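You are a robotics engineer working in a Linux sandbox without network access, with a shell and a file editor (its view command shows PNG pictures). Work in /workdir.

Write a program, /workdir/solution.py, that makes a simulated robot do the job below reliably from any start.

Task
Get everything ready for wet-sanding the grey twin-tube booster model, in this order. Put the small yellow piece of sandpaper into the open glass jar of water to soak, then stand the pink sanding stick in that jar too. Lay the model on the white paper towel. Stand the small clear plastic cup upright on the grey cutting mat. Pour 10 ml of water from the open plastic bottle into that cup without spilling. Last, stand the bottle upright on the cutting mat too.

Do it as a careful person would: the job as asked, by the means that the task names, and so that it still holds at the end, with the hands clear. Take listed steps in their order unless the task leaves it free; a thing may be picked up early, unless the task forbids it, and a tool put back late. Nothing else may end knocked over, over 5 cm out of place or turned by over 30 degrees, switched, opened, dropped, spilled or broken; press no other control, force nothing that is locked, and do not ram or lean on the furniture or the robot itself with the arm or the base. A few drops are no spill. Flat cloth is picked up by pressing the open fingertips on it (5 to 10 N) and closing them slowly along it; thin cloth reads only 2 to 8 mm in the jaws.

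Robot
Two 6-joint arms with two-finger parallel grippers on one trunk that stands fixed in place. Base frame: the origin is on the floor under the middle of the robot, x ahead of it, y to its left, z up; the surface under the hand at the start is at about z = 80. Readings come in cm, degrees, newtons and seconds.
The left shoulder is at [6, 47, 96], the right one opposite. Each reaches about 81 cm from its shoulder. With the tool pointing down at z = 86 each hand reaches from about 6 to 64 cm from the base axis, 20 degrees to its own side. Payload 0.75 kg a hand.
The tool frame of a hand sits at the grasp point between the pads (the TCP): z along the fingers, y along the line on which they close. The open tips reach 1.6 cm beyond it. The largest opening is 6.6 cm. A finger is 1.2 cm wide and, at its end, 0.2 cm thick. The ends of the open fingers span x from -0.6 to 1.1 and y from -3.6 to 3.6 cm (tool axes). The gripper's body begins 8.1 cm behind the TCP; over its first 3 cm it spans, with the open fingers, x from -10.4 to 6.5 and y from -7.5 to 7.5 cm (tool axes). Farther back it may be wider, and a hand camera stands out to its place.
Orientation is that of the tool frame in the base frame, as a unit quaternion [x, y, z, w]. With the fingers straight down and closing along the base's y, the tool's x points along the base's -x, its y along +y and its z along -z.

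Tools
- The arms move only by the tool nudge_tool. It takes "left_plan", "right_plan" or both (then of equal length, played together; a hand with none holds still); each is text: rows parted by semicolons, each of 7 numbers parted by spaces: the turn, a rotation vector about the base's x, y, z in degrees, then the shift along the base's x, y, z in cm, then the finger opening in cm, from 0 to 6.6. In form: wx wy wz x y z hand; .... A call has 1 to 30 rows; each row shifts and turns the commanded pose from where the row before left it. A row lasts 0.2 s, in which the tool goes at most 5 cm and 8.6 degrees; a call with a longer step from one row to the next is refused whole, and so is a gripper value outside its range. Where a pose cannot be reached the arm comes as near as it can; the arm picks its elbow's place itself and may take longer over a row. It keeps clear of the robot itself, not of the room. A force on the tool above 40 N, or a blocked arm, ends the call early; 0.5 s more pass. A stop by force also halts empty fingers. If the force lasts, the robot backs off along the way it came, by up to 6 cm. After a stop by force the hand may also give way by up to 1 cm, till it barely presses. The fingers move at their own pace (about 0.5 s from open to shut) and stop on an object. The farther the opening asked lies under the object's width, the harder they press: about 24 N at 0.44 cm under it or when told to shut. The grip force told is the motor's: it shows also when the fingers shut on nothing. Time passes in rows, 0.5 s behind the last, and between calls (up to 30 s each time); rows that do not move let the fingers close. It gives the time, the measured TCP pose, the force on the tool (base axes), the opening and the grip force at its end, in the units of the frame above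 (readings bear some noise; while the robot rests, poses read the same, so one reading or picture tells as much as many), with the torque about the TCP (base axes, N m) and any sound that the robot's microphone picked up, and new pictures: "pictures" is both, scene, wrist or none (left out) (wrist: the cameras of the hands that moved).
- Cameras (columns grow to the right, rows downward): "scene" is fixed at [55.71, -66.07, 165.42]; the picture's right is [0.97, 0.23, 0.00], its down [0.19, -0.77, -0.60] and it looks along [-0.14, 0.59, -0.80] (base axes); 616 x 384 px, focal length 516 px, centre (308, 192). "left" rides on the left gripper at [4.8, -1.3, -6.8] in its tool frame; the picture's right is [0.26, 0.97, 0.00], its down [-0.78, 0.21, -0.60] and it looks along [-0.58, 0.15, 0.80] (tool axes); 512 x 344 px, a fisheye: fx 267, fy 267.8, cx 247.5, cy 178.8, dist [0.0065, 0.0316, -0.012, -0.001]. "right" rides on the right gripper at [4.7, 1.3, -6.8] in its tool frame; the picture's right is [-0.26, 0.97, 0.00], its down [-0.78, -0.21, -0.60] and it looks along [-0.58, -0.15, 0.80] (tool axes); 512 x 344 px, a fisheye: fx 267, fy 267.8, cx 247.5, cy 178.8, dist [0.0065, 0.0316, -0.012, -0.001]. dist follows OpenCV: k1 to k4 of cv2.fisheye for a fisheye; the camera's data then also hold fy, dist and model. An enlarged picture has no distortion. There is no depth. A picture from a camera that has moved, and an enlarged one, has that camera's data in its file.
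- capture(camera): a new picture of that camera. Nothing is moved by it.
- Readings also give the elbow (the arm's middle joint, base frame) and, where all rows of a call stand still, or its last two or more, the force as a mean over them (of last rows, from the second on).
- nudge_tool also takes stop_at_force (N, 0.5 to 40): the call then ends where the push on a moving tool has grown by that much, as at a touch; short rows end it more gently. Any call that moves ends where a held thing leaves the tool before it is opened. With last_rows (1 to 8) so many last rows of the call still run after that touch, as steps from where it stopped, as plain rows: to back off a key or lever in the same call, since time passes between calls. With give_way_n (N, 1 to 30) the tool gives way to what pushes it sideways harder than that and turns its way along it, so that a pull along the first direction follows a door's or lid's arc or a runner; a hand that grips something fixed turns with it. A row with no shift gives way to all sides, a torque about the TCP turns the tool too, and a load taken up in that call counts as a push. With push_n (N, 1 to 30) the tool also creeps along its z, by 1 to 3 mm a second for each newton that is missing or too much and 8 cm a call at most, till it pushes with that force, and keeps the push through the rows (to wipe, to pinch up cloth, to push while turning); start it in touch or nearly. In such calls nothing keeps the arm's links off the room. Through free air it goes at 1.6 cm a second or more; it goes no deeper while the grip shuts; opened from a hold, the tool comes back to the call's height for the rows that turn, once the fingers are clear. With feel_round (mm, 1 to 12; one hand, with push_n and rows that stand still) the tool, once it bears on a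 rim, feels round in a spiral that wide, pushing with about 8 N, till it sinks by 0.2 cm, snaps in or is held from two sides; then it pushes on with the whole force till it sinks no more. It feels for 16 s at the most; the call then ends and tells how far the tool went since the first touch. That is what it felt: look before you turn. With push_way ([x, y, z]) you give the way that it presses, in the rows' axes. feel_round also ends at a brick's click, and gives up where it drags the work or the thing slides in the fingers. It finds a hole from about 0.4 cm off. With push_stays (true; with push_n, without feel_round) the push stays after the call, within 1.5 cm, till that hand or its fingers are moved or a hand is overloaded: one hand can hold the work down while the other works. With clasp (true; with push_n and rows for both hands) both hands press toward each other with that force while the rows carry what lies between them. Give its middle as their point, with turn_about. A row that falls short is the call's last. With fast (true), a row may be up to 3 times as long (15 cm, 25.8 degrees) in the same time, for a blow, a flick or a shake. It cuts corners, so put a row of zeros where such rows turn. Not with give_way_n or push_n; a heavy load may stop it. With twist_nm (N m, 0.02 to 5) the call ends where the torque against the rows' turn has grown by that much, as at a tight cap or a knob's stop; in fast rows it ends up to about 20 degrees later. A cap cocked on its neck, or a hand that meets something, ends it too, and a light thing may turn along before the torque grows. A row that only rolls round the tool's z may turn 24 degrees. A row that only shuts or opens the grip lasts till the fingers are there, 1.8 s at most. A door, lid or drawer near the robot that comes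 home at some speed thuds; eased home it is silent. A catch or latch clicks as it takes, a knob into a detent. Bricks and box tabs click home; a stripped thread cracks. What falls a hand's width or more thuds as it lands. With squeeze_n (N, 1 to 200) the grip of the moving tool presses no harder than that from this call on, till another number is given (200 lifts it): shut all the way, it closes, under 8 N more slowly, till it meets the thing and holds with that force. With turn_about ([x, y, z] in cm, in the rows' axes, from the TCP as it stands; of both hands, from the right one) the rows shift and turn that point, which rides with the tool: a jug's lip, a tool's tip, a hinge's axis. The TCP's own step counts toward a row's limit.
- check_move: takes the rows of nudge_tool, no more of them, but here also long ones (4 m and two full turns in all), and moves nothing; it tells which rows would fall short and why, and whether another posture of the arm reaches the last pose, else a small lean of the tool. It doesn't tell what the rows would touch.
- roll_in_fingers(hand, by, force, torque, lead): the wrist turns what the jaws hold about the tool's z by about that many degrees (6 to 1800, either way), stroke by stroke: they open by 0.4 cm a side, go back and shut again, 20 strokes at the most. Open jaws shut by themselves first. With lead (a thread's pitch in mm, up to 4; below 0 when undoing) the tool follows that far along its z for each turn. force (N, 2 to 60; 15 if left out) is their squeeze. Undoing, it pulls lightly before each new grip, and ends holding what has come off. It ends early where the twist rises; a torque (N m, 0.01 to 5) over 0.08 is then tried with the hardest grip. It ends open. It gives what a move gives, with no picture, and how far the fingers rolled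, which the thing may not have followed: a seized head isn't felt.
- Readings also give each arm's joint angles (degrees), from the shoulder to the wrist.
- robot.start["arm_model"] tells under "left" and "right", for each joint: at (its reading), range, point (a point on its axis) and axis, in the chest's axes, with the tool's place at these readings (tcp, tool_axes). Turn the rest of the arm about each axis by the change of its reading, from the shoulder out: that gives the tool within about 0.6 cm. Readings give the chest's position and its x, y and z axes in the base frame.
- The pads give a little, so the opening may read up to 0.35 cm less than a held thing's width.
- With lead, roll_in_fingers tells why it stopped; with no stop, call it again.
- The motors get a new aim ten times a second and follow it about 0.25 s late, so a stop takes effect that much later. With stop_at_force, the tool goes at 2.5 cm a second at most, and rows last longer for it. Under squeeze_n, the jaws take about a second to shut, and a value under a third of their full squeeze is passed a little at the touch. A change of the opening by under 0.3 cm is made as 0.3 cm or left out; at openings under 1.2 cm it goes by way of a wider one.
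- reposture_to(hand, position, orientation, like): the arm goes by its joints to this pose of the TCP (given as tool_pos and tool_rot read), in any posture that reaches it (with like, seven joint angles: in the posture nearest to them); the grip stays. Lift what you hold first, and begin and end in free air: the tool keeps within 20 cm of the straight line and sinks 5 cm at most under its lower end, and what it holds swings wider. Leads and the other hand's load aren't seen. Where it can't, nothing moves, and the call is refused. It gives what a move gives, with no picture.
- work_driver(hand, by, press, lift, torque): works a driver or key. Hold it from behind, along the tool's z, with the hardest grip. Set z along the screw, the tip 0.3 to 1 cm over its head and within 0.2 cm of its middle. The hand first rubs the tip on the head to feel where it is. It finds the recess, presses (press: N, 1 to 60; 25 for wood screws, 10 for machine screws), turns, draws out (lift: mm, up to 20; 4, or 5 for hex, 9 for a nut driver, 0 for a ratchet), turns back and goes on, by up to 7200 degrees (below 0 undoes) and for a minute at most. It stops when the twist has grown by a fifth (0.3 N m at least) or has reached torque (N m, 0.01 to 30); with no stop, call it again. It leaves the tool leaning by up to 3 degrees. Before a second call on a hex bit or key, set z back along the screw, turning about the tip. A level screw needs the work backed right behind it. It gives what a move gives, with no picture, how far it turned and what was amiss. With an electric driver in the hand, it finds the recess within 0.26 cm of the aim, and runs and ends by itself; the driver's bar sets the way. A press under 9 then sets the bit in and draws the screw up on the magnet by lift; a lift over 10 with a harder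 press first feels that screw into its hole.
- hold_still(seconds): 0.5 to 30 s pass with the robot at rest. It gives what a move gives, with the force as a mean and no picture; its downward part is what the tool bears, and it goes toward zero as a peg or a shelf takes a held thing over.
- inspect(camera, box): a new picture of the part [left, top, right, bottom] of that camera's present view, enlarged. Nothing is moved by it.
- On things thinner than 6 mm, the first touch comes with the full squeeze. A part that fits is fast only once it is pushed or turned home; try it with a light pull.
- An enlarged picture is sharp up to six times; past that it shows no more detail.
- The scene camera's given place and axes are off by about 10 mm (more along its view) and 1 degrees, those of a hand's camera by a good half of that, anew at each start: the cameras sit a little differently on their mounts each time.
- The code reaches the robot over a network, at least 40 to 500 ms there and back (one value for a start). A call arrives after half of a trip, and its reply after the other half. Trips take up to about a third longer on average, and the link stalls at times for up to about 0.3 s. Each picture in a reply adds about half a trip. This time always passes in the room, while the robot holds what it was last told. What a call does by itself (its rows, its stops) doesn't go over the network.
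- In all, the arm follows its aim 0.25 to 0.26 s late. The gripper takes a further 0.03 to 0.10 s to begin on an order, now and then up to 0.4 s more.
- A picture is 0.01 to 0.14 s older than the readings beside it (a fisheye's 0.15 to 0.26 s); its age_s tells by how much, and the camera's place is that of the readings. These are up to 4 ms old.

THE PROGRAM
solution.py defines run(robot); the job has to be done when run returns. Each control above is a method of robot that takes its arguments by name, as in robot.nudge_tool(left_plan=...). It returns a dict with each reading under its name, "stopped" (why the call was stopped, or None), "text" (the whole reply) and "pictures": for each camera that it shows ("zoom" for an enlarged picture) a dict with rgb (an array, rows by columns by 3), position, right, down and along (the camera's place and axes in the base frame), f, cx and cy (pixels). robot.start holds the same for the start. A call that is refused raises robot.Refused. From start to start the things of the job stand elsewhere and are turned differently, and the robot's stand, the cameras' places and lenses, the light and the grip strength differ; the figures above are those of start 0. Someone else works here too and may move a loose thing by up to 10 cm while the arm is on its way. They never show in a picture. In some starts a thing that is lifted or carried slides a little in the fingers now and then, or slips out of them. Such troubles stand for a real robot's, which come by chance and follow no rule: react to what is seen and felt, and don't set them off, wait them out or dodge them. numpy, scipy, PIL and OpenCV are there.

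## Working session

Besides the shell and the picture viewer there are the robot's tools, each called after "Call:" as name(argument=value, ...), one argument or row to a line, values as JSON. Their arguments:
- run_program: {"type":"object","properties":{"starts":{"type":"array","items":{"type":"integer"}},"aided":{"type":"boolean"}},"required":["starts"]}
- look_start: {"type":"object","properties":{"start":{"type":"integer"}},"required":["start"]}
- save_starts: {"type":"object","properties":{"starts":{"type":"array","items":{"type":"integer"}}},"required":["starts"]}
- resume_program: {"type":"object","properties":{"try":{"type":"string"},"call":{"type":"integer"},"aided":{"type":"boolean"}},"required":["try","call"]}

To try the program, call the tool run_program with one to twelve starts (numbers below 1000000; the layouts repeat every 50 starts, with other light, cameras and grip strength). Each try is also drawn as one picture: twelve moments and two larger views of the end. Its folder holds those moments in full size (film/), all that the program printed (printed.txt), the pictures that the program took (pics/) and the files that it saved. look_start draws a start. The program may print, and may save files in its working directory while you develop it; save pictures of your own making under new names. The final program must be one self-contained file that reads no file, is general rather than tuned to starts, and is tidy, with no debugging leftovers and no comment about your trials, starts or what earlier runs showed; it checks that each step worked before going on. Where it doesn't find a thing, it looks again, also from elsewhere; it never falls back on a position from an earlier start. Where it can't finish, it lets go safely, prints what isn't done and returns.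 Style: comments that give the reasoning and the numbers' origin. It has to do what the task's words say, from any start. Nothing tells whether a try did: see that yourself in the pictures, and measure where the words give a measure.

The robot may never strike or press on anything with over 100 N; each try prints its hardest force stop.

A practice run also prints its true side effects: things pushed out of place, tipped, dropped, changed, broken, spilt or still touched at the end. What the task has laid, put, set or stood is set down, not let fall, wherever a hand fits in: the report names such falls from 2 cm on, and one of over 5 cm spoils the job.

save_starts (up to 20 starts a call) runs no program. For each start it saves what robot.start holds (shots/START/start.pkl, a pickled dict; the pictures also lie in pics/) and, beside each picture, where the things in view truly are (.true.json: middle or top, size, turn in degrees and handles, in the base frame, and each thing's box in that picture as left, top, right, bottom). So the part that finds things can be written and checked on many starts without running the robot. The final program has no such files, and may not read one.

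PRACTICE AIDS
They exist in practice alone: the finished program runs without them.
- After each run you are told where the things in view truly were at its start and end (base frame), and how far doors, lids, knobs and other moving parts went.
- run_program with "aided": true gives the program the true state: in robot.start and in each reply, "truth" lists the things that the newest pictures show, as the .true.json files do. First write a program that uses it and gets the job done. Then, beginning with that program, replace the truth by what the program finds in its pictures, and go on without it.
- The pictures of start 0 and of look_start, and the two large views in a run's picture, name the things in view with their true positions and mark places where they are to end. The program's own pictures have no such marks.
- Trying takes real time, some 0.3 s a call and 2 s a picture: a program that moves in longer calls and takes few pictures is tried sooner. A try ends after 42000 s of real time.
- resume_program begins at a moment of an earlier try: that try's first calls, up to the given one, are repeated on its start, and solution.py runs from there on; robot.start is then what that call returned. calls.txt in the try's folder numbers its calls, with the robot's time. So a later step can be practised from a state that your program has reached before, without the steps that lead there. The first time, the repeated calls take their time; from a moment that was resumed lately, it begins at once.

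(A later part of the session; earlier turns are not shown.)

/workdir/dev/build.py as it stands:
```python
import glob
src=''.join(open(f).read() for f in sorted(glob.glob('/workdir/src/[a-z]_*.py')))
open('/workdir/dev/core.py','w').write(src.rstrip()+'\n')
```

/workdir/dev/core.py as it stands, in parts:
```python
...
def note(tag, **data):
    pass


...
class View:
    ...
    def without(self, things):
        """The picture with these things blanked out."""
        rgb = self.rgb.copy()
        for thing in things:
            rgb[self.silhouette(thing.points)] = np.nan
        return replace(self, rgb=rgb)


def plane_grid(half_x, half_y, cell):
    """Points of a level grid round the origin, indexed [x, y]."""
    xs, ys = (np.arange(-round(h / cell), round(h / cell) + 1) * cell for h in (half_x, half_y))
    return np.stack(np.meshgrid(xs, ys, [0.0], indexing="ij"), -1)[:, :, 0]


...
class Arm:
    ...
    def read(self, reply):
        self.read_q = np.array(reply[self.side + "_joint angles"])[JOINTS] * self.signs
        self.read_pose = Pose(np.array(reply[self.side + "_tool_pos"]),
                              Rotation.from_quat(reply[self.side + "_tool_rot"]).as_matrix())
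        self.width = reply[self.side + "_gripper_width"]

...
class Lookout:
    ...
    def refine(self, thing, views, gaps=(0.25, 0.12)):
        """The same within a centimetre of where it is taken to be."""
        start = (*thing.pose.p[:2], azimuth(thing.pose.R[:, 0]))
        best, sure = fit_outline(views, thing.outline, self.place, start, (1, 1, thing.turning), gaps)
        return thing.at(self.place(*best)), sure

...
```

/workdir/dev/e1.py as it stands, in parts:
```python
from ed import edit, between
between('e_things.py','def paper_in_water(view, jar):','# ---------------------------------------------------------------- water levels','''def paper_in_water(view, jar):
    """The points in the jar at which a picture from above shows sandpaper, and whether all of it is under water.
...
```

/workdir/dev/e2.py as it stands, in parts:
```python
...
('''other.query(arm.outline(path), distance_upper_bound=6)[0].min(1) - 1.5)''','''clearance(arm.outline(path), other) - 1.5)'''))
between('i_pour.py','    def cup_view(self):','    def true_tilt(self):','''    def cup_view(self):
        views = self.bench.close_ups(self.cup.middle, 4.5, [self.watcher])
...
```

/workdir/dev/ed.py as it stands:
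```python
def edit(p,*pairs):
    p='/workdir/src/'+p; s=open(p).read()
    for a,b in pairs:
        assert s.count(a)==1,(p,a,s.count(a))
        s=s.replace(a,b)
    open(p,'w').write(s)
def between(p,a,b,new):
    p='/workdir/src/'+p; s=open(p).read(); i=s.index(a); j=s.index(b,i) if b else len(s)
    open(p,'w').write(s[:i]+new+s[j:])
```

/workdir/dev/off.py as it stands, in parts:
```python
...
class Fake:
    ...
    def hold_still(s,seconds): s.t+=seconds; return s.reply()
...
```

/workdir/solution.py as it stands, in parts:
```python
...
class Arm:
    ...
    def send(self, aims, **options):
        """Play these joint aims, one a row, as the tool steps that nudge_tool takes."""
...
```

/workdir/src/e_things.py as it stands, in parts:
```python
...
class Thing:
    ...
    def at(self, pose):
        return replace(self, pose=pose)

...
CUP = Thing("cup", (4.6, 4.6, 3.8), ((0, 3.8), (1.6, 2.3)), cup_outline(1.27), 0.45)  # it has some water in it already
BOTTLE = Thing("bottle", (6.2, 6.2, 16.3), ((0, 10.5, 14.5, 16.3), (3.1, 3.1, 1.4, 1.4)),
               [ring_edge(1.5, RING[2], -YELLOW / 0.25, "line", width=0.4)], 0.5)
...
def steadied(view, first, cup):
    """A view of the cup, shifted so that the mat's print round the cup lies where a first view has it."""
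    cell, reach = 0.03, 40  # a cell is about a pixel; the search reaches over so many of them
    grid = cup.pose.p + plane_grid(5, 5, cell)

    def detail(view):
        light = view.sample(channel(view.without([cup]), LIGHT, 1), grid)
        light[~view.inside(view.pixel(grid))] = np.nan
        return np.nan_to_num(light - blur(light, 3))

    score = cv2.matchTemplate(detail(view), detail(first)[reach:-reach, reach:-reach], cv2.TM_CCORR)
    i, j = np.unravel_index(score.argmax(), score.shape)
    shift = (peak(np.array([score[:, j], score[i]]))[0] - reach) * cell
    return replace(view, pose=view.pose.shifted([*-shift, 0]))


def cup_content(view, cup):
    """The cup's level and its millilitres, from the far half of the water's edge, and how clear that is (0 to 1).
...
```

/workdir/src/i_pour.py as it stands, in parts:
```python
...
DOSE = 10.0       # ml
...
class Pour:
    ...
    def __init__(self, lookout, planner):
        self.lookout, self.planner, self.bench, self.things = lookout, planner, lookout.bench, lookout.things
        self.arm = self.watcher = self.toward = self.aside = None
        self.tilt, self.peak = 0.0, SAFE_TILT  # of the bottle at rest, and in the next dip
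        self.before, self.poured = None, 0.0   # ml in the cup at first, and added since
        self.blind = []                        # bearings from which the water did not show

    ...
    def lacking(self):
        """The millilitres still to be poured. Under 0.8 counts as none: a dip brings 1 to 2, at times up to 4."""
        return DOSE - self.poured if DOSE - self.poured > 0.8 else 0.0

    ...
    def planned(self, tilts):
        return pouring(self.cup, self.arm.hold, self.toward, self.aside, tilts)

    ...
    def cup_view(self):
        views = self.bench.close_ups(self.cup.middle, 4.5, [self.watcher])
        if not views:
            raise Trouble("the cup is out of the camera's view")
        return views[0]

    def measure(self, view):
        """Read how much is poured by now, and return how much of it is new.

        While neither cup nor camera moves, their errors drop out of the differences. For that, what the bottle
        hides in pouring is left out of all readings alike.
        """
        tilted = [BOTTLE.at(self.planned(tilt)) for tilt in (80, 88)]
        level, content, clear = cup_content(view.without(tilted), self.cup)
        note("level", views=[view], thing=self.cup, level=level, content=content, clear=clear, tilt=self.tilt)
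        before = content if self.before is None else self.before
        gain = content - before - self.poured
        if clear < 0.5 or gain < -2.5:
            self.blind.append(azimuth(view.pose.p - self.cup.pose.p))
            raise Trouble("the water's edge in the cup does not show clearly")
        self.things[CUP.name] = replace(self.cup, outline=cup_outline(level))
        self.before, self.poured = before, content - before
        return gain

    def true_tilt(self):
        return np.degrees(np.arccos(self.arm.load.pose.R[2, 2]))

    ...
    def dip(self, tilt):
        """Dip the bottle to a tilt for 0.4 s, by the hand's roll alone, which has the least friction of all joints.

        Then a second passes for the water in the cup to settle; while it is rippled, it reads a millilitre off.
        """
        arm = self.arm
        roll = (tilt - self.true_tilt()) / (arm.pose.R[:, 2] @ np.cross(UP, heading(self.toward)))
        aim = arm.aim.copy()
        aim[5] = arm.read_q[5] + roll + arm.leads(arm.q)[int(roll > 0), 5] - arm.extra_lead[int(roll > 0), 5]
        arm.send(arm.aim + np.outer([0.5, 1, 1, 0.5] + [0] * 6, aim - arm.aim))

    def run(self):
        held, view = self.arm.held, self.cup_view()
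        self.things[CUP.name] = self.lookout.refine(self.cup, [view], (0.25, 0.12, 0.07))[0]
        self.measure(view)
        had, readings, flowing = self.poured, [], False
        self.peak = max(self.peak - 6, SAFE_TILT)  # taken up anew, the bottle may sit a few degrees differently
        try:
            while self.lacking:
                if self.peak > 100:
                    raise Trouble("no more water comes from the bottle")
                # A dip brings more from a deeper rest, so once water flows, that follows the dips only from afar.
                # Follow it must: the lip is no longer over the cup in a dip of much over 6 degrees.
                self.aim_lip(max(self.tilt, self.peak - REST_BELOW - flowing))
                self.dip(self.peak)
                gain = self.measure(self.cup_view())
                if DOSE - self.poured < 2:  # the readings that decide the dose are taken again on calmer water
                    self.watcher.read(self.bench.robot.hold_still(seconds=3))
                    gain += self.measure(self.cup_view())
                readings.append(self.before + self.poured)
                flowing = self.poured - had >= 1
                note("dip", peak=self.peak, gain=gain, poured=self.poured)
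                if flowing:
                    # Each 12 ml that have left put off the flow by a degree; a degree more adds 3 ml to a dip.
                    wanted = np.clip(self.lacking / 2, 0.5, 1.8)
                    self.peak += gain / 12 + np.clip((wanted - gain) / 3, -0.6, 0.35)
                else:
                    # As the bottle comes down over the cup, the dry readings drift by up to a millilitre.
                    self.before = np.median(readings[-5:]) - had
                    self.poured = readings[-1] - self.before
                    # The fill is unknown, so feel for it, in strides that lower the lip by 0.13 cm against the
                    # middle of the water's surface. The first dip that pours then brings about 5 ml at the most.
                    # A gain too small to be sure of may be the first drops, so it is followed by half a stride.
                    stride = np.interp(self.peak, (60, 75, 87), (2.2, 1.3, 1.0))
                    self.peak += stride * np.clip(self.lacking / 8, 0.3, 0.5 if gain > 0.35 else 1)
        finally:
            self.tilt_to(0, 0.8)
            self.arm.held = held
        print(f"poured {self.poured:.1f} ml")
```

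```bash
cd /workdir/dev; cat harness.py; cat wrapper.py; grep -n "Pour\|pour\.\|\.lacking\|poured" ../src/j_job.py; sed -n '/def pour_water/,/^def run/p' ../src/j_job.py | head -90; ls ../runs | head -50 | tr '\n' ' '; ls ../runs/*/log.txt 2>/dev/null | wc -l
```

```text
"""dev only: runs core.run with notes, truth logging and saved states"""
import core, pickle, time, glob, os, traceback, numpy as np, cv2
from core import *
np.set_printoptions(precision=2,suppress=True,linewidth=200)
LIMIT=16000
class Spy:
    def __init__(s,robot,n=0):
        s._r=robot; s.start=robot.start; s.Refused=robot.Refused; s.n=n; s.T={}; s.pics={}; s.f=open('notes.pkl','wb'); s.t=0; s.log=open('log.txt','w'); s.seen(robot.start); s.t0=time.time()
    def seen(s,r):
        for t in (r.get('truth') or []):
            if 'centre' in t: s.T[t['name']]=t
        s.t=r.get('time',s.t)
        for k,p in (r.get('pictures') or {}).items(): s.pics[key(p['rgb'])]='%03d_%s'%(s.n,k)
    def __getattr__(s,name):
        fn=getattr(s._r,name)
        def call(**kw):
            if time.time()-s.t0>LIMIT: print('OUT OF REAL TIME',file=s.log,flush=True); raise KeyboardInterrupt
            s.n+=1; t=time.time(); r=fn(**kw); s.seen(r)
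            side=[k[:-5] for k in kw if k.endswith('_plan')]; x=''
            if side: k=side[0]; x='%s rows %d pos %s F %s w %.2f'%(k,kw[k+'_plan'].count(';')+1,r[k+'_tool_pos'],r[k+'_force'],r[k+'_gripper_width'])
            extra=[l for l in r.get('text','').split('\n') if 'sound' in l or 'heard' in l]
            print(s.n,'%.1f real %.0f +%.1f'%(s.t,time.time()-s.t0,time.time()-t),name,kw.get('camera',''),x,r.get('stopped') or '',extra or '',file=s.log,flush=True)
            return r
        return call
    def note(s,tag,**kw):
        if 'views' in kw: kw['views']=[replace(v,rgb=s.pics.get(key(v.rgb),v.rgb)) for v in kw['views']]
        pickle.dump(dict(kw,tag=tag,call=s.n,t=s.t,truth=dict(s.T)),s.f); s.f.flush()
        print('    #',tag,' '.join(f'{k}={short(v)}' for k,v in kw.items() if k not in('views','spots')),file=s.log,flush=True)
def key(rgb): return np.asarray(rgb[::37,::41]).astype(np.uint8).tobytes()
def short(v):
    if isinstance(v,Thing): return str(v.pose.p)+('%.0f'%azimuth(v.pose.R[:,0]) if v.turning else '')
    if isinstance(v,Pose): return str(v.p)
    if isinstance(v,tuple): return '/'.join(short(x) for x in v)
    if isinstance(v,(float,np.floating)): return '%.2f'%v
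    return str(v)
def owners(job): return [job.bench,*job.bench.arms]
def save(job,robot):
    for o in owners(job): o.robot=None
    pickle.dump(job,open('state_%03d.pkl'%robot.n,'wb'))
    for o in owners(job): o.robot=robot
def restore(path,robot):
    job=pickle.load(open(path,'rb'))
    for o in owners(job): o.robot=robot
    for n,t in job.things.items():
        for k in KINDS:
            if k.name==n and k.size==t.size: job.things[n]=k.at(t.pose)
    return job
KINDS=(PAPER,FOLDED_PAPER,STICK,TOWEL,MODEL,JAR,CUP,BOTTLE)
def spy(robot,n=0):
    robot=Spy(robot,n); core.note=robot.note
    def p(*a): print(*a); print('  >>',*a,file=robot.log,flush=True)
    core.print=p
    if not hasattr(Job,'_attempt'): Job._attempt=Job.attempt
    def attempt(job,kind,*a):
        save(job,robot); robot.note('step',name=kind.name,mat=job.bench.mat.p); Job._attempt(job,kind,*a)
    Job.attempt=attempt
    return robot
def dry():
    """everything but the water: tilts only to 45 degrees"""
    def run(self,amount):
        held=self.arm.held
        view,seen,sure=self.cup_view(); self.things[CUP.name]=seen; c=cup_content(view,seen); core.note('level',content=c[0],clear=c[1])
        self.aim_lip(45); self.tilt_to(0,.8); self.arm.held=held; self.poured=amount
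    Pour.run=run
def only(count):
    """stop after the first steps"""
    def work(self,left):
        for step in self.steps()[:count]: self.attempt(*step)
        core.note('end')
    Job.work=work
def splash(dose=14):
    """experiment: starts near the known onset and takes a wide picture after each dip"""
    core.DOSE=dose
    known=pickle.load(open('/workdir/dev/onsets.pkl','rb'))
    work=Job.work
    def begin(job,left):
        b,j=job.things['bottle'].pose.p[:2],job.things['jar'].pose.p[:2]
        k=min(known.values(),key=lambda v:norm(b-v[1])+norm(j-v[2])); job.pour.peak=k[0]-2.0+6
        work(job,left)
    Job.work=begin
    measure=Pour.measure
    def m(s,view):
        try: return measure(s,view)
        finally:
            v=s.bench.close_ups(s.cup.pose.p,13,[s.watcher]); core.note('wide',views=v,thing=s.cup,bottle=s.arm.load,toward=s.toward,tool=s.arm.pose)
    Pour.measure=m
    dip=Pour.dip
    def d(s,tilt):
        if not hasattr(s,'first'):
            s.first=1; v=s.bench.close_ups(s.cup.pose.p,13,[s.watcher]); core.note('wide',views=v,thing=s.cup,bottle=s.arm.load,toward=s.toward,tool=s.arm.pose)
        dip(s,tilt)
    Pour.dip=d
def meddle(robot,table):
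    """tests of the recovery: spoils the program's own belief about one thing, or makes it think the stick was held up"""
    import off
    T={t['name']:t for t in robot.start['truth'] if 'centre' in t}
    def gap(s):
        S=off.truth(s); return sum(norm(np.array(S[n]['centre'])-T[n]['centre']) for n in ('rinse jar','water cup','water bottle','fine sanding stick') if n in S and n in T)
    lay=min(range(35),key=gap); todo=list(table.get(lay,[])); core.print('layout',lay,'meddling',todo); rng=np.random.default_rng(lay)
    def spoil(job,name):
        t=job.things[name]
        for _ in range(500):
            p=t.pose.p+heading(rng.uniform(0,360))*rng.uniform(6,10); n=t.at(Pose(at_height(p,job.lookout.floor(*p[:2])),t.pose.R@spin(2,rng.uniform(-20,20))))
            if n.points[:,0].min()>21 and norm((p-job.bench.right.shoulder)[:2])<max(64,norm((t.pose.p-job.bench.right.shoulder)[:2])+1) and all(o.distance(n.points).min()>3 for k,o in job.things.items() if k!=name):
                job.things[name]=n; core.print('TEST: belief about',name,'shifted by',(p-t.pose.p).round(1)); return
    take=Job.take
    def take2(job,kind,*a):
        if kind.name in todo: todo.remove(kind.name); spoil(job,kind.name)
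        return take(job,kind,*a)
    Job.take=take2
    carry=Job.carry
    def carry2(job,arm,goal,before,target=None):
        if target and target.name in todo: todo.remove(target.name); spoil(job,target.name)
        return carry(job,arm,goal,before,target)
    Job.carry=carry2
    gauge=Lookout.gauge
    def gauge2(s,arm):
        gauge(s,arm)
        if 'holdup' in todo and arm.held.name==STICK.name and s.things[JAR.name].distance(arm.load.points).min()<-1:
            todo.remove('holdup'); h=arm.held; arm.held=h.at(h.pose.shifted(h.pose.R[:,0]*np.sign(arm.load.pose.R[2,0])*3)); core.print('TEST: hold spoilt')
    Lookout.gauge=gauge2
    fill=Job.fill_cup
    def fill2(job,arm):
        if 'pour' in todo:
            todo.remove('pour'); t=job.things[CUP.name]; job.things[CUP.name]=t.at(t.pose.shifted([1.5,-5,0])); core.print('TEST: belief about the cup shifted')
        return fill(job,arm)
    Job.fill_cup=fill2
import sys; sys.path.insert(0,'/workdir/dev')
import core, harness
def run(robot):
    core.run(harness.spy(robot))
11:        self.pour = Pour(self.lookout, self.planner)
250:        pours = self.pour.lacking
263:            self.pour.take_places(arm)
265:            if not self.lookout.glance(self.things[CUP.name].middle, CUP, self.pour.watcher):
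271:        self.pour.run()
272:        self.bench.park(self.pour.watcher)
295:                (BOTTLE, self.pour_and_stand_bottle, lambda: self.on_mat(BOTTLE) and not self.pour.lacking)]
003_start0 004_start0 004_start1 004_start8 005_start0 005_start8 006_start9 007_start0 008_start10 008_start11 008_start15 008_start17 008_start2 008_start22 008_start25 008_start34 008_start4 008_start7 009_start3 010_start3 011_start3 012_start3 013_start3 014_start3 015_start3 016_start3 017_start3 018_start3 019_start3 020_start0 020_start11 020_start29 020_start3 021_start0 021_start1 021_start10 021_start11 021_start17 021_start2 021_start27 021_start29 021_start4 021_start5 021_start6 021_start8 022_start0 022_start12 022_start13 022_start14 022_start15 138
```

```bash
cd /workdir; sed -n '/def read/,/def reposture/p' src/c_arm.py | head -170
```

```text
    def read(self, reply):
        self.read_q = np.array(reply[self.side + "_joint angles"])[JOINTS] * self.signs
        self.read_pose = Pose(np.array(reply[self.side + "_tool_pos"]),
                              Rotation.from_quat(reply[self.side + "_tool_rot"]).as_matrix())
        self.width = reply[self.side + "_gripper_width"]

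    def correction(self, read_q, offsets):
        """The rigid move from where the hand is read to where it truly is."""
        return self.tool(read_q + offsets) @ self.tool(read_q).inverse()

    @property
    def pose(self):
        return self.correction(self.read_q, self.offsets) @ self.read_pose

    @property
    def hold(self):
        """The tool's pose in the frame of the thing that it holds."""
        return self.held.pose.inverse()

    @property
    def load(self):
        """The held thing, posed in the base frame."""
        return self.held.at(self.pose @ self.held.pose)

    @property
    def q(self):
        """True joint angles. They are read to 0.1 degrees only; the finer tool position trims them."""
        trim = np.linalg.lstsq(self.jacobian(self.read_q)[:3], self.read_pose.p - self.tool(self.read_q).p,
                               rcond=None)[0]
        return self.read_q + self.offsets + trim

    def jacobian(self, q):
        """Tool shift (cm) and turn (degrees) for one degree of each joint."""
        here, there = self.tool(q), self.tool(q + 0.01 * np.eye(6))
        return np.hstack([there.p - here.p, turn_vector(there.R @ here.R.T)]).T / 0.01

    def true_view(self, view, read_q=None):
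        """A picture of the hand camera, posed as the calibration says."""
        correction = self.correction(self.read_q if read_q is None else read_q, self.offsets)
        return replace(view, pose=correction @ view.pose @ small_pose(self.mount))

    # -- motion

    def send(self, aims, **options):
        """Play these joint aims, one a row, as the tool steps that nudge_tool takes."""
        poses = self.tool(np.vstack([self.aim, aims]))
        rows = []
        for k in range(len(aims)):
            step = np.r_[turn_vector(poses.R[k + 1] @ poses.R[k].T), poses.p[k + 1] - poses.p[k]]
            parts = int(max(norm(step[:3]) / 8.4, norm(step[3:]) / 4.9)) + 1  # a row's limits
            rows += [" ".join(f"{v:.4f}" for v in (*step / parts, self.opening))] * parts
        calls = -(-len(rows) // 30)
        for chunk in np.array_split(rows, calls):
            reply = self.robot.nudge_tool(**{self.side + "_plan": "; ".join(chunk)}, **options)
            self.read(reply)
            if reply["stopped"]:
                self.aim = self.q - self.offsets
                raise Trouble(f"the {self.side} arm was stopped: {reply['stopped']}")
        self.aim = aims[-1]
        return reply

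    def leads(self, q):
        """How far the aim must lead each joint to move it down (first row) or up its scale.

        Measured over many moves. Friction grows with the load, so lifting the shoulder takes a lead in
        proportion to the hand's reach, while in lowering it friction and weight cancel.
        """
        _, wrist, tool = self.links(q)
        reach = norm(((wrist + tool.p) / 2 - self.shoulder)[:2])
        return self.extra_lead + [[-0.2, -0.053 * reach, -1.05, -0.25, -0.3, -0.25],
                                  [0.2, 0.0, 0.25, 0.25, 0.25, 0.25]]

    def follow(self, path, pace=1.0, free=True, **options):
        """Move along a path of joint angles, leading each joint by its dead band.

        At pace 1 a row goes 3 cm or 6 degrees. In free air the miss at the end corrects the leads, but by
        no more than friction varies: a hand that was held up would wind them up without end.
        """
        start, each = self.q, np.arange(6)
        path = np.vstack([start, path[1:]])
        shifts = norm(np.diff(self.tool(path).p, axis=0))
        clock = np.r_[0, np.cumsum(np.maximum(shifts / 3, np.abs(np.diff(path, axis=0)).max(1) / 6) + 1e-6)]
        # Set off and arrive gently, so that water does not slop and nothing overshoots.
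        share = np.linspace(0, 1, int(1.4 * clock[-1] / pace) + 2)
        share -= 0.1 * np.sin(2 * np.pi * share)
        wanted = np.stack([np.interp(share * clock[-1], clock, joint) for joint in path.T], 1)
        lead, stuck, aims = self.aim - (start - self.offsets), start, []
        moved, rising = np.zeros(6, bool), np.zeros(6, int)
        for q in wanted[1:]:
            moves = np.abs(q - stuck) > 0.05
            moved, rising = moved | moves, np.where(moves, q > stuck, rising)
            stuck = np.where(moves, q, stuck)
            aims.append(q - self.offsets + np.where(moved, self.leads(q)[rising, each], lead))
        reply = self.send(np.array(aims), **options)
        if free:
            self.check_arrival(wanted[-1])
            self.extra_lead[rising, each] += 0.5 * np.clip(wanted[-1] - self.q, -1.0, 1.0) * moved
            self.extra_lead = np.clip(self.extra_lead, -0.7, 0.7)
        return reply

    def check_arrival(self, q):
        """Friction leaves the tool up to a centimetre off. Much more means that the robot has not gone all the way,
        and as the rows are steps, all further moves would be out by as much.
        """
        wanted, reached = self.tool(q), self.tool(self.q)
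        miss = norm(wanted.p - reached.p)
        note("arrival", miss=miss, turn=norm(turn_vector(wanted.R @ reached.R.T)))
        if miss > 2.5 or norm(turn_vector(wanted.R @ reached.R.T)) > 7:
            self.take_stock()
            raise Blocked(f"the {self.side} arm ended {miss:.1f} cm from where it was sent")

    def line(self, goal, pace=1.0, **options):
        """Move the tool straight to a pose."""
        path = self.solve(self.pose.toward(goal))
        if not self.can_follow(path):
            raise Blocked(f"the {self.side} arm cannot go straight on from here")
        return self.follow(path, pace, **options)

    def settle(self, goal, within=0.1, tries=6):
        """Trim the tool onto a pose that it is already near; the miss that remains is returned."""
        for _ in range(tries):
            if norm(goal.p - self.pose.p) < within and norm(turn_vector(goal.R @ self.pose.R.T)) < 12 * within:
                break
            self.line(goal)
        return norm(goal.p - self.pose.p)

    def grip(self, opening, rows=3, **options):
        self.opening = opening
        self.send(np.tile(self.aim, (rows, 1)), **options)
        return self.width

    def reposture(self, q):
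```

```bash
cd /workdir/dev; export OMP_NUM_THREADS=1; cp -r ../src old/src_063plus; python3 - <<'E'
from ed import edit, between
edit('e_things.py',("cell, reach = 0.03, 40  #","cell, reach = 0.03, 12  #"),("plane_grid(5, 5, cell)\n\n    def detail","plane_grid(4, 4, cell)\n\n    def detail"))
edit('i_pour.py',
("""        self.blind = []   ""","""        self.first_view = None                 # of the cup, from where the camera now is
        self.blind = []   """),
("""    def measure(self, view):
        \"\"\"Read how much is poured by now, and return how much of it is new.

        While neither cup nor camera moves, their errors drop out of the differences. For that, what the bottle
        hides in pouring is left out of all readings alike.
        \"\"\"
        tilted = [BOTTLE.at(self.planned(tilt)) for tilt in (80, 88)]
        level, content, clear = cup_content(view.without(tilted), self.cup)
""","""    def measure(self, view):
        \"\"\"Read how much is poured by now, and return how much of it is new.

        The errors in the places of cup and camera drop out of the differences if they stay the same. So each
        view is laid on the first, and what the bottle hides in pouring is left out of all alike.
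        \"\"\"
        tilted = [BOTTLE.at(self.planned(tilt)) for tilt in (80, 88)]
        level, content, clear = cup_content(steadied(view.without(tilted), self.first_view, self.cup), self.cup)
"""),
("""        Then a second passes for the water in the cup to settle; while it is rippled, it reads a millilitre off.
        \"\"\"
""","""        What it brought is returned. Right after it has run in, water reads a good millilitre too high, which halves
        every 1.5 s; so a first reading only tells whether any has come.
        \"\"\"
"""),
("""aim - arm.aim))
""","""aim - arm.aim))
        gain = self.measure(self.cup_view())
        if gain > 0.3:
            self.watcher.read(self.bench.robot.hold_still(seconds=6))
            gain += self.measure(self.cup_view())
        return gain
"""),
("""        held, view = self.arm.held, self.cup_view()
        self.things[CUP.name] = self.lookout.refine(self.cup, [view], (0.25, 0.12, 0.07))[0]
        self.measure(view)
        had, readings, flowing = self.poured, [], False
""","""        held, self.first_view = self.arm.held, self.cup_view()
        self.things[CUP.name] = self.lookout.refine(self.cup, [self.first_view], (0.25, 0.12, 0.07))[0]
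        self.measure(self.first_view)
        had, flowing = self.poured, False
"""),
("""                self.dip(self.peak)
                gain = self.measure(self.cup_view())
                if DOSE - self.poured < 2:  # the readings that decide the dose are taken again on calmer water
                    self.watcher.read(self.bench.robot.hold_still(seconds=3))
                    gain += self.measure(self.cup_view())
                readings.append(self.before + self.poured)
                flowing = self.poured - had >= 1
""","""                gain = self.dip(self.peak)
                flowing = self.poured - had >= 0.7
"""),
("""                    # As the bottle comes down over the cup, the dry readings drift by up to a millilitre.
                    self.before = np.median(readings[-5:]) - had
                    self.poured = readings[-1] - self.before
""",""),
("""note("dip", peak=self.peak,""","""note("dip", rest=self.true_tilt(), peak=self.peak,"""))
E
python3 build.py; sed -n 245,324p ../src/j_job.py; cat y6.py; grep -h "# dip" ../runs/05[0-9]_*/log.txt | wc -l
```

```text
        self.lookout.confirm(kind)
        on_mat = self.bench.mat.inverse().place(self.things[kind.name].points)
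        return (np.abs(on_mat[:, :2]) < MAT_HALF + 0.3).all()

    def pour_and_stand_bottle(self):
        pours = self.pour.lacking
        if pours and not (self.on_mat(CUP) and norm(self.things[CUP.name].pose.p - self.cup_spot) < 3):
            self.attempt(CUP, self.stand_cup, partial(self.on_mat, CUP))
        arm = self.take(BOTTLE, bottle_grasps(), self.planner.pour_and_stand if pours else self.planner.bottle_goal)
        if pours:
            self.fill_cup(arm)
        self.set_down(arm, self.planner.bottle_goal)

    def fill_cup(self, arm):
        for _ in range(TRIES):
            if arm.hold.p[2] > LABEL_TOP:
                raise Trouble("the bottle has slid too far down in the fingers")
            planned, held = dict(self.things), arm.held
            self.pour.take_places(arm)
            self.check_hold(arm)
            if not self.lookout.glance(self.things[CUP.name].middle, CUP, self.pour.watcher):
                raise Trouble("the cup is not to be seen where it was")
            if not self.changed(planned) and arm.held.strayed(held) < 1.5:
                break
        else:
            raise Trouble("the place for pouring keeps changing")
        self.pour.run()
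        self.bench.park(self.pour.watcher)

    def attempt(self, kind, step, done):
        """Do a step till its check holds, tidying up and looking for the thing anew after each mishap."""
        for _ in range(TRIES):
            try:
                step()
            except Trouble as trouble:
                print(f"trying again, as {trouble}")
                if isinstance(trouble, Blocked) and self.plan:
                    self.planner.dead_ends.append(self.plan)
                self.recover()
            if done():
                return
            self.lookout.find(kind)
        raise Trouble(f"{TRIES} tries with the {kind.name} failed")

    def steps(self):
        """For each step: the thing, how it is done, and its check."""
        return [(PAPER, self.soak_paper, self.paper_soaks),
                (STICK, self.stand_stick, self.stick_stands),
                (MODEL, self.lay_model, self.model_lies),
                (CUP, self.stand_cup, partial(self.on_mat, CUP)),
                (BOTTLE, self.pour_and_stand_bottle, lambda: self.on_mat(BOTTLE) and not self.pour.lacking)]

    def work(self, left):
        """Do the steps that are left, striking each off. What stands loose is checked once more at the end."""
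        for step in self.steps()[-len(left):]:
            self.attempt(*step)
            print("done:", left.pop(0))
        left.append("the last check")
        for kind, step, done in self.steps()[2:]:
            if not done():
                self.attempt(kind, step, done)
        left.clear()


def run(robot):
    left = ["sandpaper into the jar", "sanding stick into the jar", "model onto the towel", "cup onto the mat",
            "10 ml into the cup, bottle onto the mat"]
    job = None
    try:
        job = Job(robot)
        job.bench.calibrate()
        job.lookout.survey([BOTTLE, JAR, CUP, MODEL, STICK, PAPER, TOWEL])
        job.work(left)
    except (Trouble, robot.Refused) as trouble:
        print(f"giving up, as {trouble}\nnot done: " + "; ".join(left))
    try:
        if job:
            job.recover()
    except (Trouble, robot.Refused) as trouble:
        print(f"the hands could not be cleared, as {trouble}")
import re,glob,sys,numpy as np
for f in sorted(glob.glob('/workdir/runs/0*_start*/log.txt')):
    run=f.split('/')[3]
    if int(run[:3])<int(sys.argv[1]): continue
    segs=[];cur=None
    for l in open(f):
        m=re.search(r'# level.*content=([\d.]+).*tilt=([\d.]+)',l)
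        if m:
            if float(m[2])==0: cur=dict(c0=float(m[1]),d=[]); segs.append(cur)
            last=(float(m[1]),float(m[2]))
        m=re.search(r'# dip peak=([\d.]+) gain=([-\d.]+) poured=([-\d.]+)',l)
        if m and cur is not None: cur['d'].append((float(m[1]),float(m[2]),float(m[3]),last[1]))
    for s in segs:
        if not s['d']: continue
        d=np.array(s['d']); 
        k=next((i for i in range(len(d)) if d[i,1]>0.45 and d[i,0]>75),len(d))
        pre=d[max(k-4,0):k]
        print(run,'c0 %.1f'%s['c0'],'first %.1f'%d[0,1],'dry max %.2f'%(np.abs(d[1:max(k-3,2),1]).max() if len(d)>1 else 0),'drift %.1f'%(d[k-4,2] if k>=4 else 0),'|',' '.join('%.1f'%g for g in pre[:,1]),'| %.1f:'%(d[k,0] if k<len(d) else 0),' '.join('%.1f'%g for g in d[k:k+16,1]),'| end %.1f depth %.1f'%(d[-1,2],(d[k:,0]-d[k:,3]).max() if k<len(d) else 0))
208
```

```bash
cd /workdir/dev; export OMP_NUM_THREADS=1; python3 - <<'E'
from ed import edit, between
edit('i_pour.py',
("""        arm.send(arm.aim + np.outer([0.5, 1, 1, 0.5] + [0] * 6, aim - arm.aim))
""","""        self.watcher.read(arm.send(arm.aim + np.outer([0.5, 1, 1, 0.5] + [0] * 6, aim - arm.aim)))
"""),
("""Under 0.8 counts as none: a dip brings 1 to 2, at times up to 4.\"\"\"
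        return DOSE - self.poured if DOSE - self.poured > 0.8 else 0.0""","""Under 0.6 counts as none: even a light dip may bring twice that.\"\"\"
        return DOSE - self.poured if DOSE - self.poured > 0.6 else 0.0"""),
("""        self.measure(self.first_view)
""","""        change = self.measure(self.first_view)
        if change < 1.5:  # after a break, so little is put down to the camera's new place
            self.before, self.poured = self.before + change, self.poured - change
"""),
("wanted = np.clip(self.lacking / 2, 0.5, 1.8)","wanted = min(self.lacking / 2, 1.8)"))
E
python3 build.py; sed -n '/def dip/,$p' ../src/i_pour.py; cp wrapper.py ../solution.py
```

```text
    def dip(self, tilt):
        """Dip the bottle to a tilt for 0.4 s, by the hand's roll alone, which has the least friction of all joints.

        What it brought is returned. Right after it has run in, water reads a good millilitre too high, which halves
        every 1.5 s; so a first reading only tells whether any has come.
        """
        arm = self.arm
        roll = (tilt - self.true_tilt()) / (arm.pose.R[:, 2] @ np.cross(UP, heading(self.toward)))
        aim = arm.aim.copy()
        aim[5] = arm.read_q[5] + roll + arm.leads(arm.q)[int(roll > 0), 5] - arm.extra_lead[int(roll > 0), 5]
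        self.watcher.read(arm.send(arm.aim + np.outer([0.5, 1, 1, 0.5] + [0] * 6, aim - arm.aim)))
        gain = self.measure(self.cup_view())
        if gain > 0.3:
            self.watcher.read(self.bench.robot.hold_still(seconds=6))
            gain += self.measure(self.cup_view())
        return gain

    def run(self):
        held, self.first_view = self.arm.held, self.cup_view()
        self.things[CUP.name] = self.lookout.refine(self.cup, [self.first_view], (0.25, 0.12, 0.07))[0]
        change = self.measure(self.first_view)
        if change < 1.5:  # after a break, so little is put down to the camera's new place
            self.before, self.poured = self.before + change, self.poured - change
        had, flowing = self.poured, False
        self.peak = max(self.peak - 6, SAFE_TILT)  # taken up anew, the bottle may sit a few degrees differently
        try:
            while self.lacking:
                if self.peak > 100:
                    raise Trouble("no more water comes from the bottle")
                # A dip brings more from a deeper rest, so once water flows, that follows the dips only from afar.
                # Follow it must: the lip is no longer over the cup in a dip of much over 6 degrees.
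                self.aim_lip(max(self.tilt, self.peak - REST_BELOW - flowing))
                gain = self.dip(self.peak)
                flowing = self.poured - had >= 0.7
                note("dip", rest=self.true_tilt(), peak=self.peak, gain=gain, poured=self.poured)
                if flowing:
                    # Each 12 ml that have left put off the flow by a degree; a degree more adds 3 ml to a dip.
                    wanted = min(self.lacking / 2, 1.8)
                    self.peak += gain / 12 + np.clip((wanted - gain) / 3, -0.6, 0.35)
                else:
                    # The fill is unknown, so feel for it, in strides that lower the lip by 0.13 cm against the
                    # middle of the water's surface. The first dip that pours then brings about 5 ml at the most.
                    # A gain too small to be sure of may be the first drops, so it is followed by half a stride.
                    stride = np.interp(self.peak, (60, 75, 87), (2.2, 1.3, 1.0))
                    self.peak += stride * np.clip(self.lacking / 8, 0.3, 0.5 if gain > 0.35 else 1)
        finally:
            self.tilt_to(0, 0.8)
            self.arm.held = held
        print(f"poured {self.poured:.1f} ml")
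```

Call:
run_program(
  starts=[4046,4041,4027,5002],
  aided=true,
)

```text
start 4046: the program ran to its end; ended at 544 s after 401 calls; force stops 0; side effects: spilled 5 ml or g; something was spilt; picture: runs/065_start4046/film.png
truly, at the start (base frame, cm): curled sandpaper middle [33.5, -16.5, 80.2], its own corners [[33.5, -13.6, 80.0], [30.8, -17.6, 80.0], [33.6, -19.4, 80.0], [36.2, -15.4, 80.0]], 100% lying open; rinse jar middle [44.1, -18.4, 83.7], turned -118.0 degrees; fine sanding stick middle [30.0, -5.3, 80.4], turned -12.0 degrees; twin booster model middle [60.3, -10.3, 81.8], turned -126.0 degrees; paper towel middle [41.0, -37.0, 80.0], its own corners [[32.4, -23.5, 80.3], [34.1, -51.4, 80.1], [49.6, -50.5, 80.0], [47.9, -22.6, 80.3]], 100% lying open; water cup middle [40.8, 2.0, 81.9], turned 137.0 degrees; cutting mat top [67.5, -9.0, 80.2], turned -90.0 degrees; water bottle middle [39.5, 19.3, 88.1], turned -41.0 degrees; display base middle [58.0, -47.5, 81.0], turned -90.0 degrees; cutting mat middle [67.2, -14.9, 80.1], turned -90.0 degrees; unpainted model wing middle [55.0, 22.5, 80.2], turned -95.0 degrees
truly, at the end (base frame, cm): curled sandpaper middle [44.0, -18.6, 81.5], its own corners [[42.5, -20.5, 82.8], [46.6, -18.5, 81.6], [45.7, -17.2, 80.5], [41.6, -18.8, 80.4]], 55% lying open; rinse jar middle [44.1, -18.4, 83.7], turned -118.0 degrees; fine sanding stick middle [45.2, -19.6, 87.3], turned 131.0 degrees; twin booster model middle [41.0, -37.1, 81.7], turned -86.0 degrees; paper towel middle [41.0, -37.0, 80.0], its own corners [[32.4, -23.6, 80.3], [34.2, -51.5, 80.1], [49.7, -50.5, 80.0], [47.9, -22.6, 80.3]], 100% lying open; water cup middle [53.9, 2.9, 82.1], turned 95.0 degrees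; cutting mat top [67.5, -9.0, 80.2], turned -90.0 degrees; water bottle middle [62.4, 2.7, 88.3], turned 18.0 degrees
truly, parts that move: black clamp handle turns from 0 (shut) to 40 (open) degrees: -0 at the start, -0 to -0 on the way, -0 at the end; shaker jar holder turns from -50 (shut) to 50 (open) degrees: 0 at the start, 0 to 0 on the way, 0 at the end; booth fan switch turns from -13 (shut) to 13 (open) degrees: -13 at the start, -13 to -13 on the way, -13 at the end; shaker switch turns from -13 (shut) to 13 (open) degrees: -13 at the start, -13 to -13 on the way, -13 at the end
done: sandpaper into the jar
done: sanding stick into the jar
done: model onto the towel
done: cup onto the mat
poured 9.9 ml
the bottle has moved in the fingers
done: 10 ml into the cup, bottle onto the mat

start 4041: the program ran to its end; ended at 597 s after 376 calls; force stops 0; side effects: spilled 7 ml or g; something was spilt; picture: runs/065_start4041/film.png
truly, at the start (base frame, cm): curled sandpaper middle [33.5, -21.5, 80.2], its own corners [[33.5, -18.6, 80.0], [30.8, -22.6, 80.0], [33.6, -24.4, 80.0], [36.2, -20.4, 80.0]], 100% lying open; rinse jar middle [45.4, -19.8, 83.7], turned 147.0 degrees; fine sanding stick middle [26.2, -13.3, 80.4], turned 96.0 degrees; twin booster model middle [60.3, -15.3, 81.8], turned -126.0 degrees; paper towel middle [41.0, -42.0, 80.0], its own corners [[32.4, -28.5, 80.3], [34.1, -56.4, 80.1], [49.6, -55.5, 80.0], [47.9, -27.6, 80.3]], 100% lying open; water cup middle [37.1, -4.3, 81.9], turned 165.0 degrees; cutting mat top [67.5, -14.0, 80.2], turned -90.0 degrees; water bottle middle [45.2, 11.4, 88.1], turned -61.0 degrees; unpainted model wing middle [55.0, 17.5, 80.2], turned -95.0 degrees; stirring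 stick middle [51.5, 27.0, 80.1], turned -87.0 degrees; black clamp handle middle [62.5, 10.5, 80.7], turned to -0.0 degrees (shut 0.0, open 40.0); cutting mat middle [67.2, -19.9, 80.1], turned -90.0 degrees; spring clamp middle [63.7, 11.7, 80.6], turned -52.0 degrees
truly, at the end (base frame, cm): curled sandpaper middle [45.4, -20.5, 81.6], its own corners [[43.5, -21.7, 83.2], [47.7, -21.1, 81.2], [47.4, -20.0, 80.4], [42.9, -19.7, 80.9]], 50% lying open; rinse jar middle [45.4, -19.8, 83.7], turned 147.0 degrees; fine sanding stick middle [46.2, -21.2, 87.1], turned 119.0 degrees; twin booster model middle [41.0, -41.8, 81.7], turned -89.0 degrees; paper towel middle [40.9, -42.0, 80.0], its own corners [[32.4, -28.5, 80.3], [34.0, -56.4, 80.1], [49.4, -55.6, 80.0], [47.9, -27.7, 80.3]], 100% lying open; water cup middle [53.9, -11.7, 82.1], turned -159.0 degrees; cutting mat top [67.5, -14.0, 80.2], turned -90.0 degrees; water bottle middle [55.6, -2.4, 88.3], turned -86.0 degrees; paint shaker plug middle [35.0, 60.3, 88.0], turned 0.0 degrees
truly, parts that move: black clamp handle turns from 0 (shut) to 40 (open) degrees: -0 at the start, -0 to -0 on the way, -0 at the end; shaker jar holder turns from -50 (shut) to 50 (open) degrees: 0 at the start, 0 to 0 on the way, 0 at the end; shaker switch turns from -13 (shut) to 13 (open) degrees: -13 at the start, -13 to -13 on the way, -13 at the end; booth fan switch turns from -13 (shut) to 13 (open) degrees: -13 at the start, -13 to -13 on the way, -13 at the end
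done: sandpaper into the jar
the sanding stick has moved in the fingers
done: sanding stick into the jar
done: model onto the towel
done: cup onto the mat
poured 10.3 ml
done: 10 ml into the cup, bottle onto the mat

start 4027: the program ran to its end; ended at 571 s after 392 calls; force stops 0; side effects: none; picture: runs/065_start4027/film.png
truly, at the start (base frame, cm): curled sandpaper middle [33.5, -16.5, 80.2], its own corners [[33.5, -13.6, 80.0], [30.8, -17.6, 80.0], [33.6, -19.4, 80.0], [36.2, -15.4, 80.0]], 100% lying open; rinse jar middle [45.6, -5.7, 83.7], turned 94.0 degrees; fine sanding stick middle [24.9, 11.4, 80.4], turned 82.0 degrees; twin booster model middle [60.3, -10.4, 81.8], turned -126.0 degrees; paper towel middle [41.0, -37.0, 80.0], its own corners [[32.4, -23.6, 80.3], [34.1, -51.4, 80.1], [49.6, -50.5, 80.0], [47.9, -22.6, 80.3]], 100% lying open; water cup middle [31.8, -6.1, 81.9], turned 84.0 degrees; cutting mat top [67.5, -9.0, 80.2], turned -90.0 degrees; water bottle middle [38.5, 3.2, 88.1], turned -128.0 degrees; unpainted model wing middle [55.0, 22.5, 80.2], turned -95.0 degrees
truly, at the end (base frame, cm): curled sandpaper middle [45.5, -5.6, 80.8], its own corners [[47.4, -7.6, 80.4], [46.0, -3.2, 80.6], [44.3, -3.5, 81.0], [44.3, -8.0, 80.4]], 76% lying open; rinse jar middle [45.6, -5.7, 83.7], turned 94.0 degrees; fine sanding stick middle [44.7, -3.5, 88.3], turned -69.0 degrees; twin booster model middle [41.2, -36.6, 81.7], turned -84.0 degrees; paper towel middle [41.1, -37.0, 80.0], its own corners [[32.5, -23.6, 80.3], [34.4, -51.5, 80.1], [49.8, -50.4, 80.0], [47.9, -22.6, 80.3]], 100% lying open; water cup middle [55.4, 2.7, 82.1], turned 57.0 degrees; cutting mat top [67.5, -9.0, 80.2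], turned -90.0 degrees; water bottle middle [64.2, 3.1, 88.3], turned -73.0 degrees
truly, parts that move: black clamp handle turns from 0 (shut) to 40 (open) degrees: -0 at the start, -0 to -0 on the way, -0 at the end; shaker switch turns from -13 (shut) to 13 (open) degrees: -13 at the start, -13 to -13 on the way, -13 at the end
done: sandpaper into the jar
done: sanding stick into the jar
done: model onto the towel
done: cup onto the mat
poured 10.6 ml
done: 10 ml into the cup, bottle onto the mat

start 5002: the program ran to its end; ended at 693 s after 386 calls; force stops 0; side effects: none; picture: runs/065_start5002/film.png
truly, at the start (base frame, cm): curled sandpaper middle [33.5, -16.5, 80.2], its own corners [[33.5, -13.6, 80.0], [30.8, -17.6, 80.0], [33.6, -19.4, 80.0], [36.2, -15.4, 80.0]], 100% lying open; rinse jar middle [44.2, -3.1, 83.7], turned -81.0 degrees; fine sanding stick middle [23.2, -12.9, 80.4], turned 67.0 degrees; twin booster model middle [60.3, -10.3, 81.8], turned -126.0 degrees; paper towel middle [41.0, -37.0, 80.0], its own corners [[32.4, -23.5, 80.3], [34.1, -51.4, 80.1], [49.6, -50.5, 80.0], [47.9, -22.6, 80.3]], 100% lying open; water cup middle [34.4, 3.0, 81.9], turned 83.0 degrees; cutting mat top [67.5, -9.0, 80.2], turned -90.0 degrees; water bottle middle [45.5, 12.6, 88.1], turned -7.0 degrees; unpainted model wing middle [55.0, 22.5, 80.2], turned -95.0 degrees; cutting mat middle [67.2, -14.9, 80.1], turned -90.0 degrees; black clamp handle middle [62.5, 15.5, 80.7], turned to -0.0 degrees (shut 0.0, open 40.0); stirring stick middle [51.5, 32.0, 80.1], turned -87.0 degrees
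truly, at the end (base frame, cm): curled sandpaper middle [44.0, -2.4, 81.7], its own corners [[42.1, -3.1, 83.5], [46.5, -2.6, 82.2], [46.1, -2.0, 80.4], [41.7, -3.0, 80.5]], 39% lying open; rinse jar middle [44.2, -3.2, 83.7], turned -81.0 degrees; fine sanding stick middle [42.8, -2.4, 87.1], turned 151.0 degrees; twin booster model middle [41.4, -36.6, 81.7], turned -86.0 degrees; paper towel middle [41.1, -37.0, 80.0], its own corners [[32.4, -23.6, 80.4], [34.3, -51.5, 80.1], [49.8, -50.4, 80.0], [47.9, -22.6, 80.3]], 100% lying open; water cup middle [55.6, -8.4, 82.1], turned 116.0 degrees; cutting mat top [67.5, -9.0, 80.2], turned -90.0 degrees; water bottle middle [55.7, -18.2, 88.3], turned -47.0 degrees
truly, parts that move: black clamp handle turns from 0 (shut) to 40 (open) degrees: -0 at the start, -0 to -0 on the way, -0 at the end; shaker jar holder turns from -50 (shut) to 50 (open) degrees: 0 at the start, 0 to 0 on the way, 0 at the end; booth fan switch turns from -13 (shut) to 13 (open) degrees: -13 at the start, -13 to -13 on the way, -13 at the end; booth light switch turns from -13 (shut) to 13 (open) degrees: -13 at the start, -13 to -13 on the way, -13 at the end
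done: sandpaper into the jar
done: sanding stick into the jar
done: model onto the towel
done: cup onto the mat
poured 9.7 ml
done: 10 ml into the cup, bottle onto the mat
```

```bash
cd /workdir; cp dev/old/solution_063.py solution.py; for d in runs/065_*; do echo $d; grep -h "# level\|# dip\|>> trying" $d/log.txt | awk '/level/{split($5,a,"=");split($6,b,"="); s=s" "a[2]"("b[2]")"} /dip/{split($5,g,"="); if (g[2]>0.2||g[2]<-0.2||w){print $3,$4,$5,$6,"|",s; if(g[2]>0.5)w=1}; s=""} /trying/{print; print s}'; done
```

```text
runs/065_start4027
rest=83.45 peak=87.59 gain=0.45 poured=0.46 |  () ()
rest=83.32 peak=88.09 gain=2.49 poured=2.95 |  () ()
rest=83.29 peak=88.06 gain=1.34 poured=4.30 |  () ()
rest=83.56 peak=88.33 gain=2.45 poured=6.75 |  () ()
rest=83.56 peak=88.26 gain=1.15 poured=7.89 |  () ()
rest=83.83 peak=88.32 gain=0.41 poured=8.30 |  () ()
rest=83.68 peak=88.50 gain=0.79 poured=9.09 |  () ()
rest=83.63 peak=88.45 gain=1.52 poured=10.61 |  () ()
runs/065_start4041
rest=82.98 peak=87.59 gain=0.23 poured=0.17 |  ()
rest=84.43 peak=88.59 gain=3.35 poured=3.52 |  () ()
rest=84.39 peak=88.35 gain=0.49 poured=4.02 |  () ()
rest=84.30 peak=88.74 gain=0.94 poured=4.95 |  () ()
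rest=84.07 peak=89.10 gain=0.55 poured=5.50 |  () ()
rest=84.10 peak=89.50 gain=1.20 poured=6.70 |  () ()
rest=84.45 peak=89.75 gain=1.93 poured=8.63 |  () ()
rest=84.07 peak=89.50 gain=1.63 poured=10.26 |  () ()
runs/065_start4046
rest=89.34 peak=92.59 gain=0.39 poured=0.36 |  () ()
rest=89.16 peak=94.09 gain=0.89 poured=1.36 |  () ()
rest=89.33 peak=94.46 gain=1.90 poured=3.27 |  () ()
rest=89.17 peak=94.59 gain=1.69 poured=4.95 |  () ()
rest=89.08 peak=94.77 gain=2.01 poured=6.96 |  () ()
rest=89.07 peak=94.77 gain=1.68 poured=8.64 |  () ()
rest=89.20 peak=94.58 gain=0.63 poured=9.27 |  () ()
rest=88.88 peak=94.54 gain=0.60 poured=9.87 |  () ()
runs/065_start5002
rest=83.61 peak=87.59 gain=2.07 poured=2.21 |  () ()
rest=83.46 peak=87.67 gain=1.57 poured=3.78 |  () ()
rest=83.80 peak=87.88 gain=2.50 poured=6.28 |  () ()
rest=83.72 peak=87.85 gain=0.81 poured=7.09 |  () ()
rest=83.87 peak=88.13 gain=2.29 poured=9.37 |  () ()
rest=83.92 peak=87.73 gain=0.29 poured=9.67 |  () ()
```

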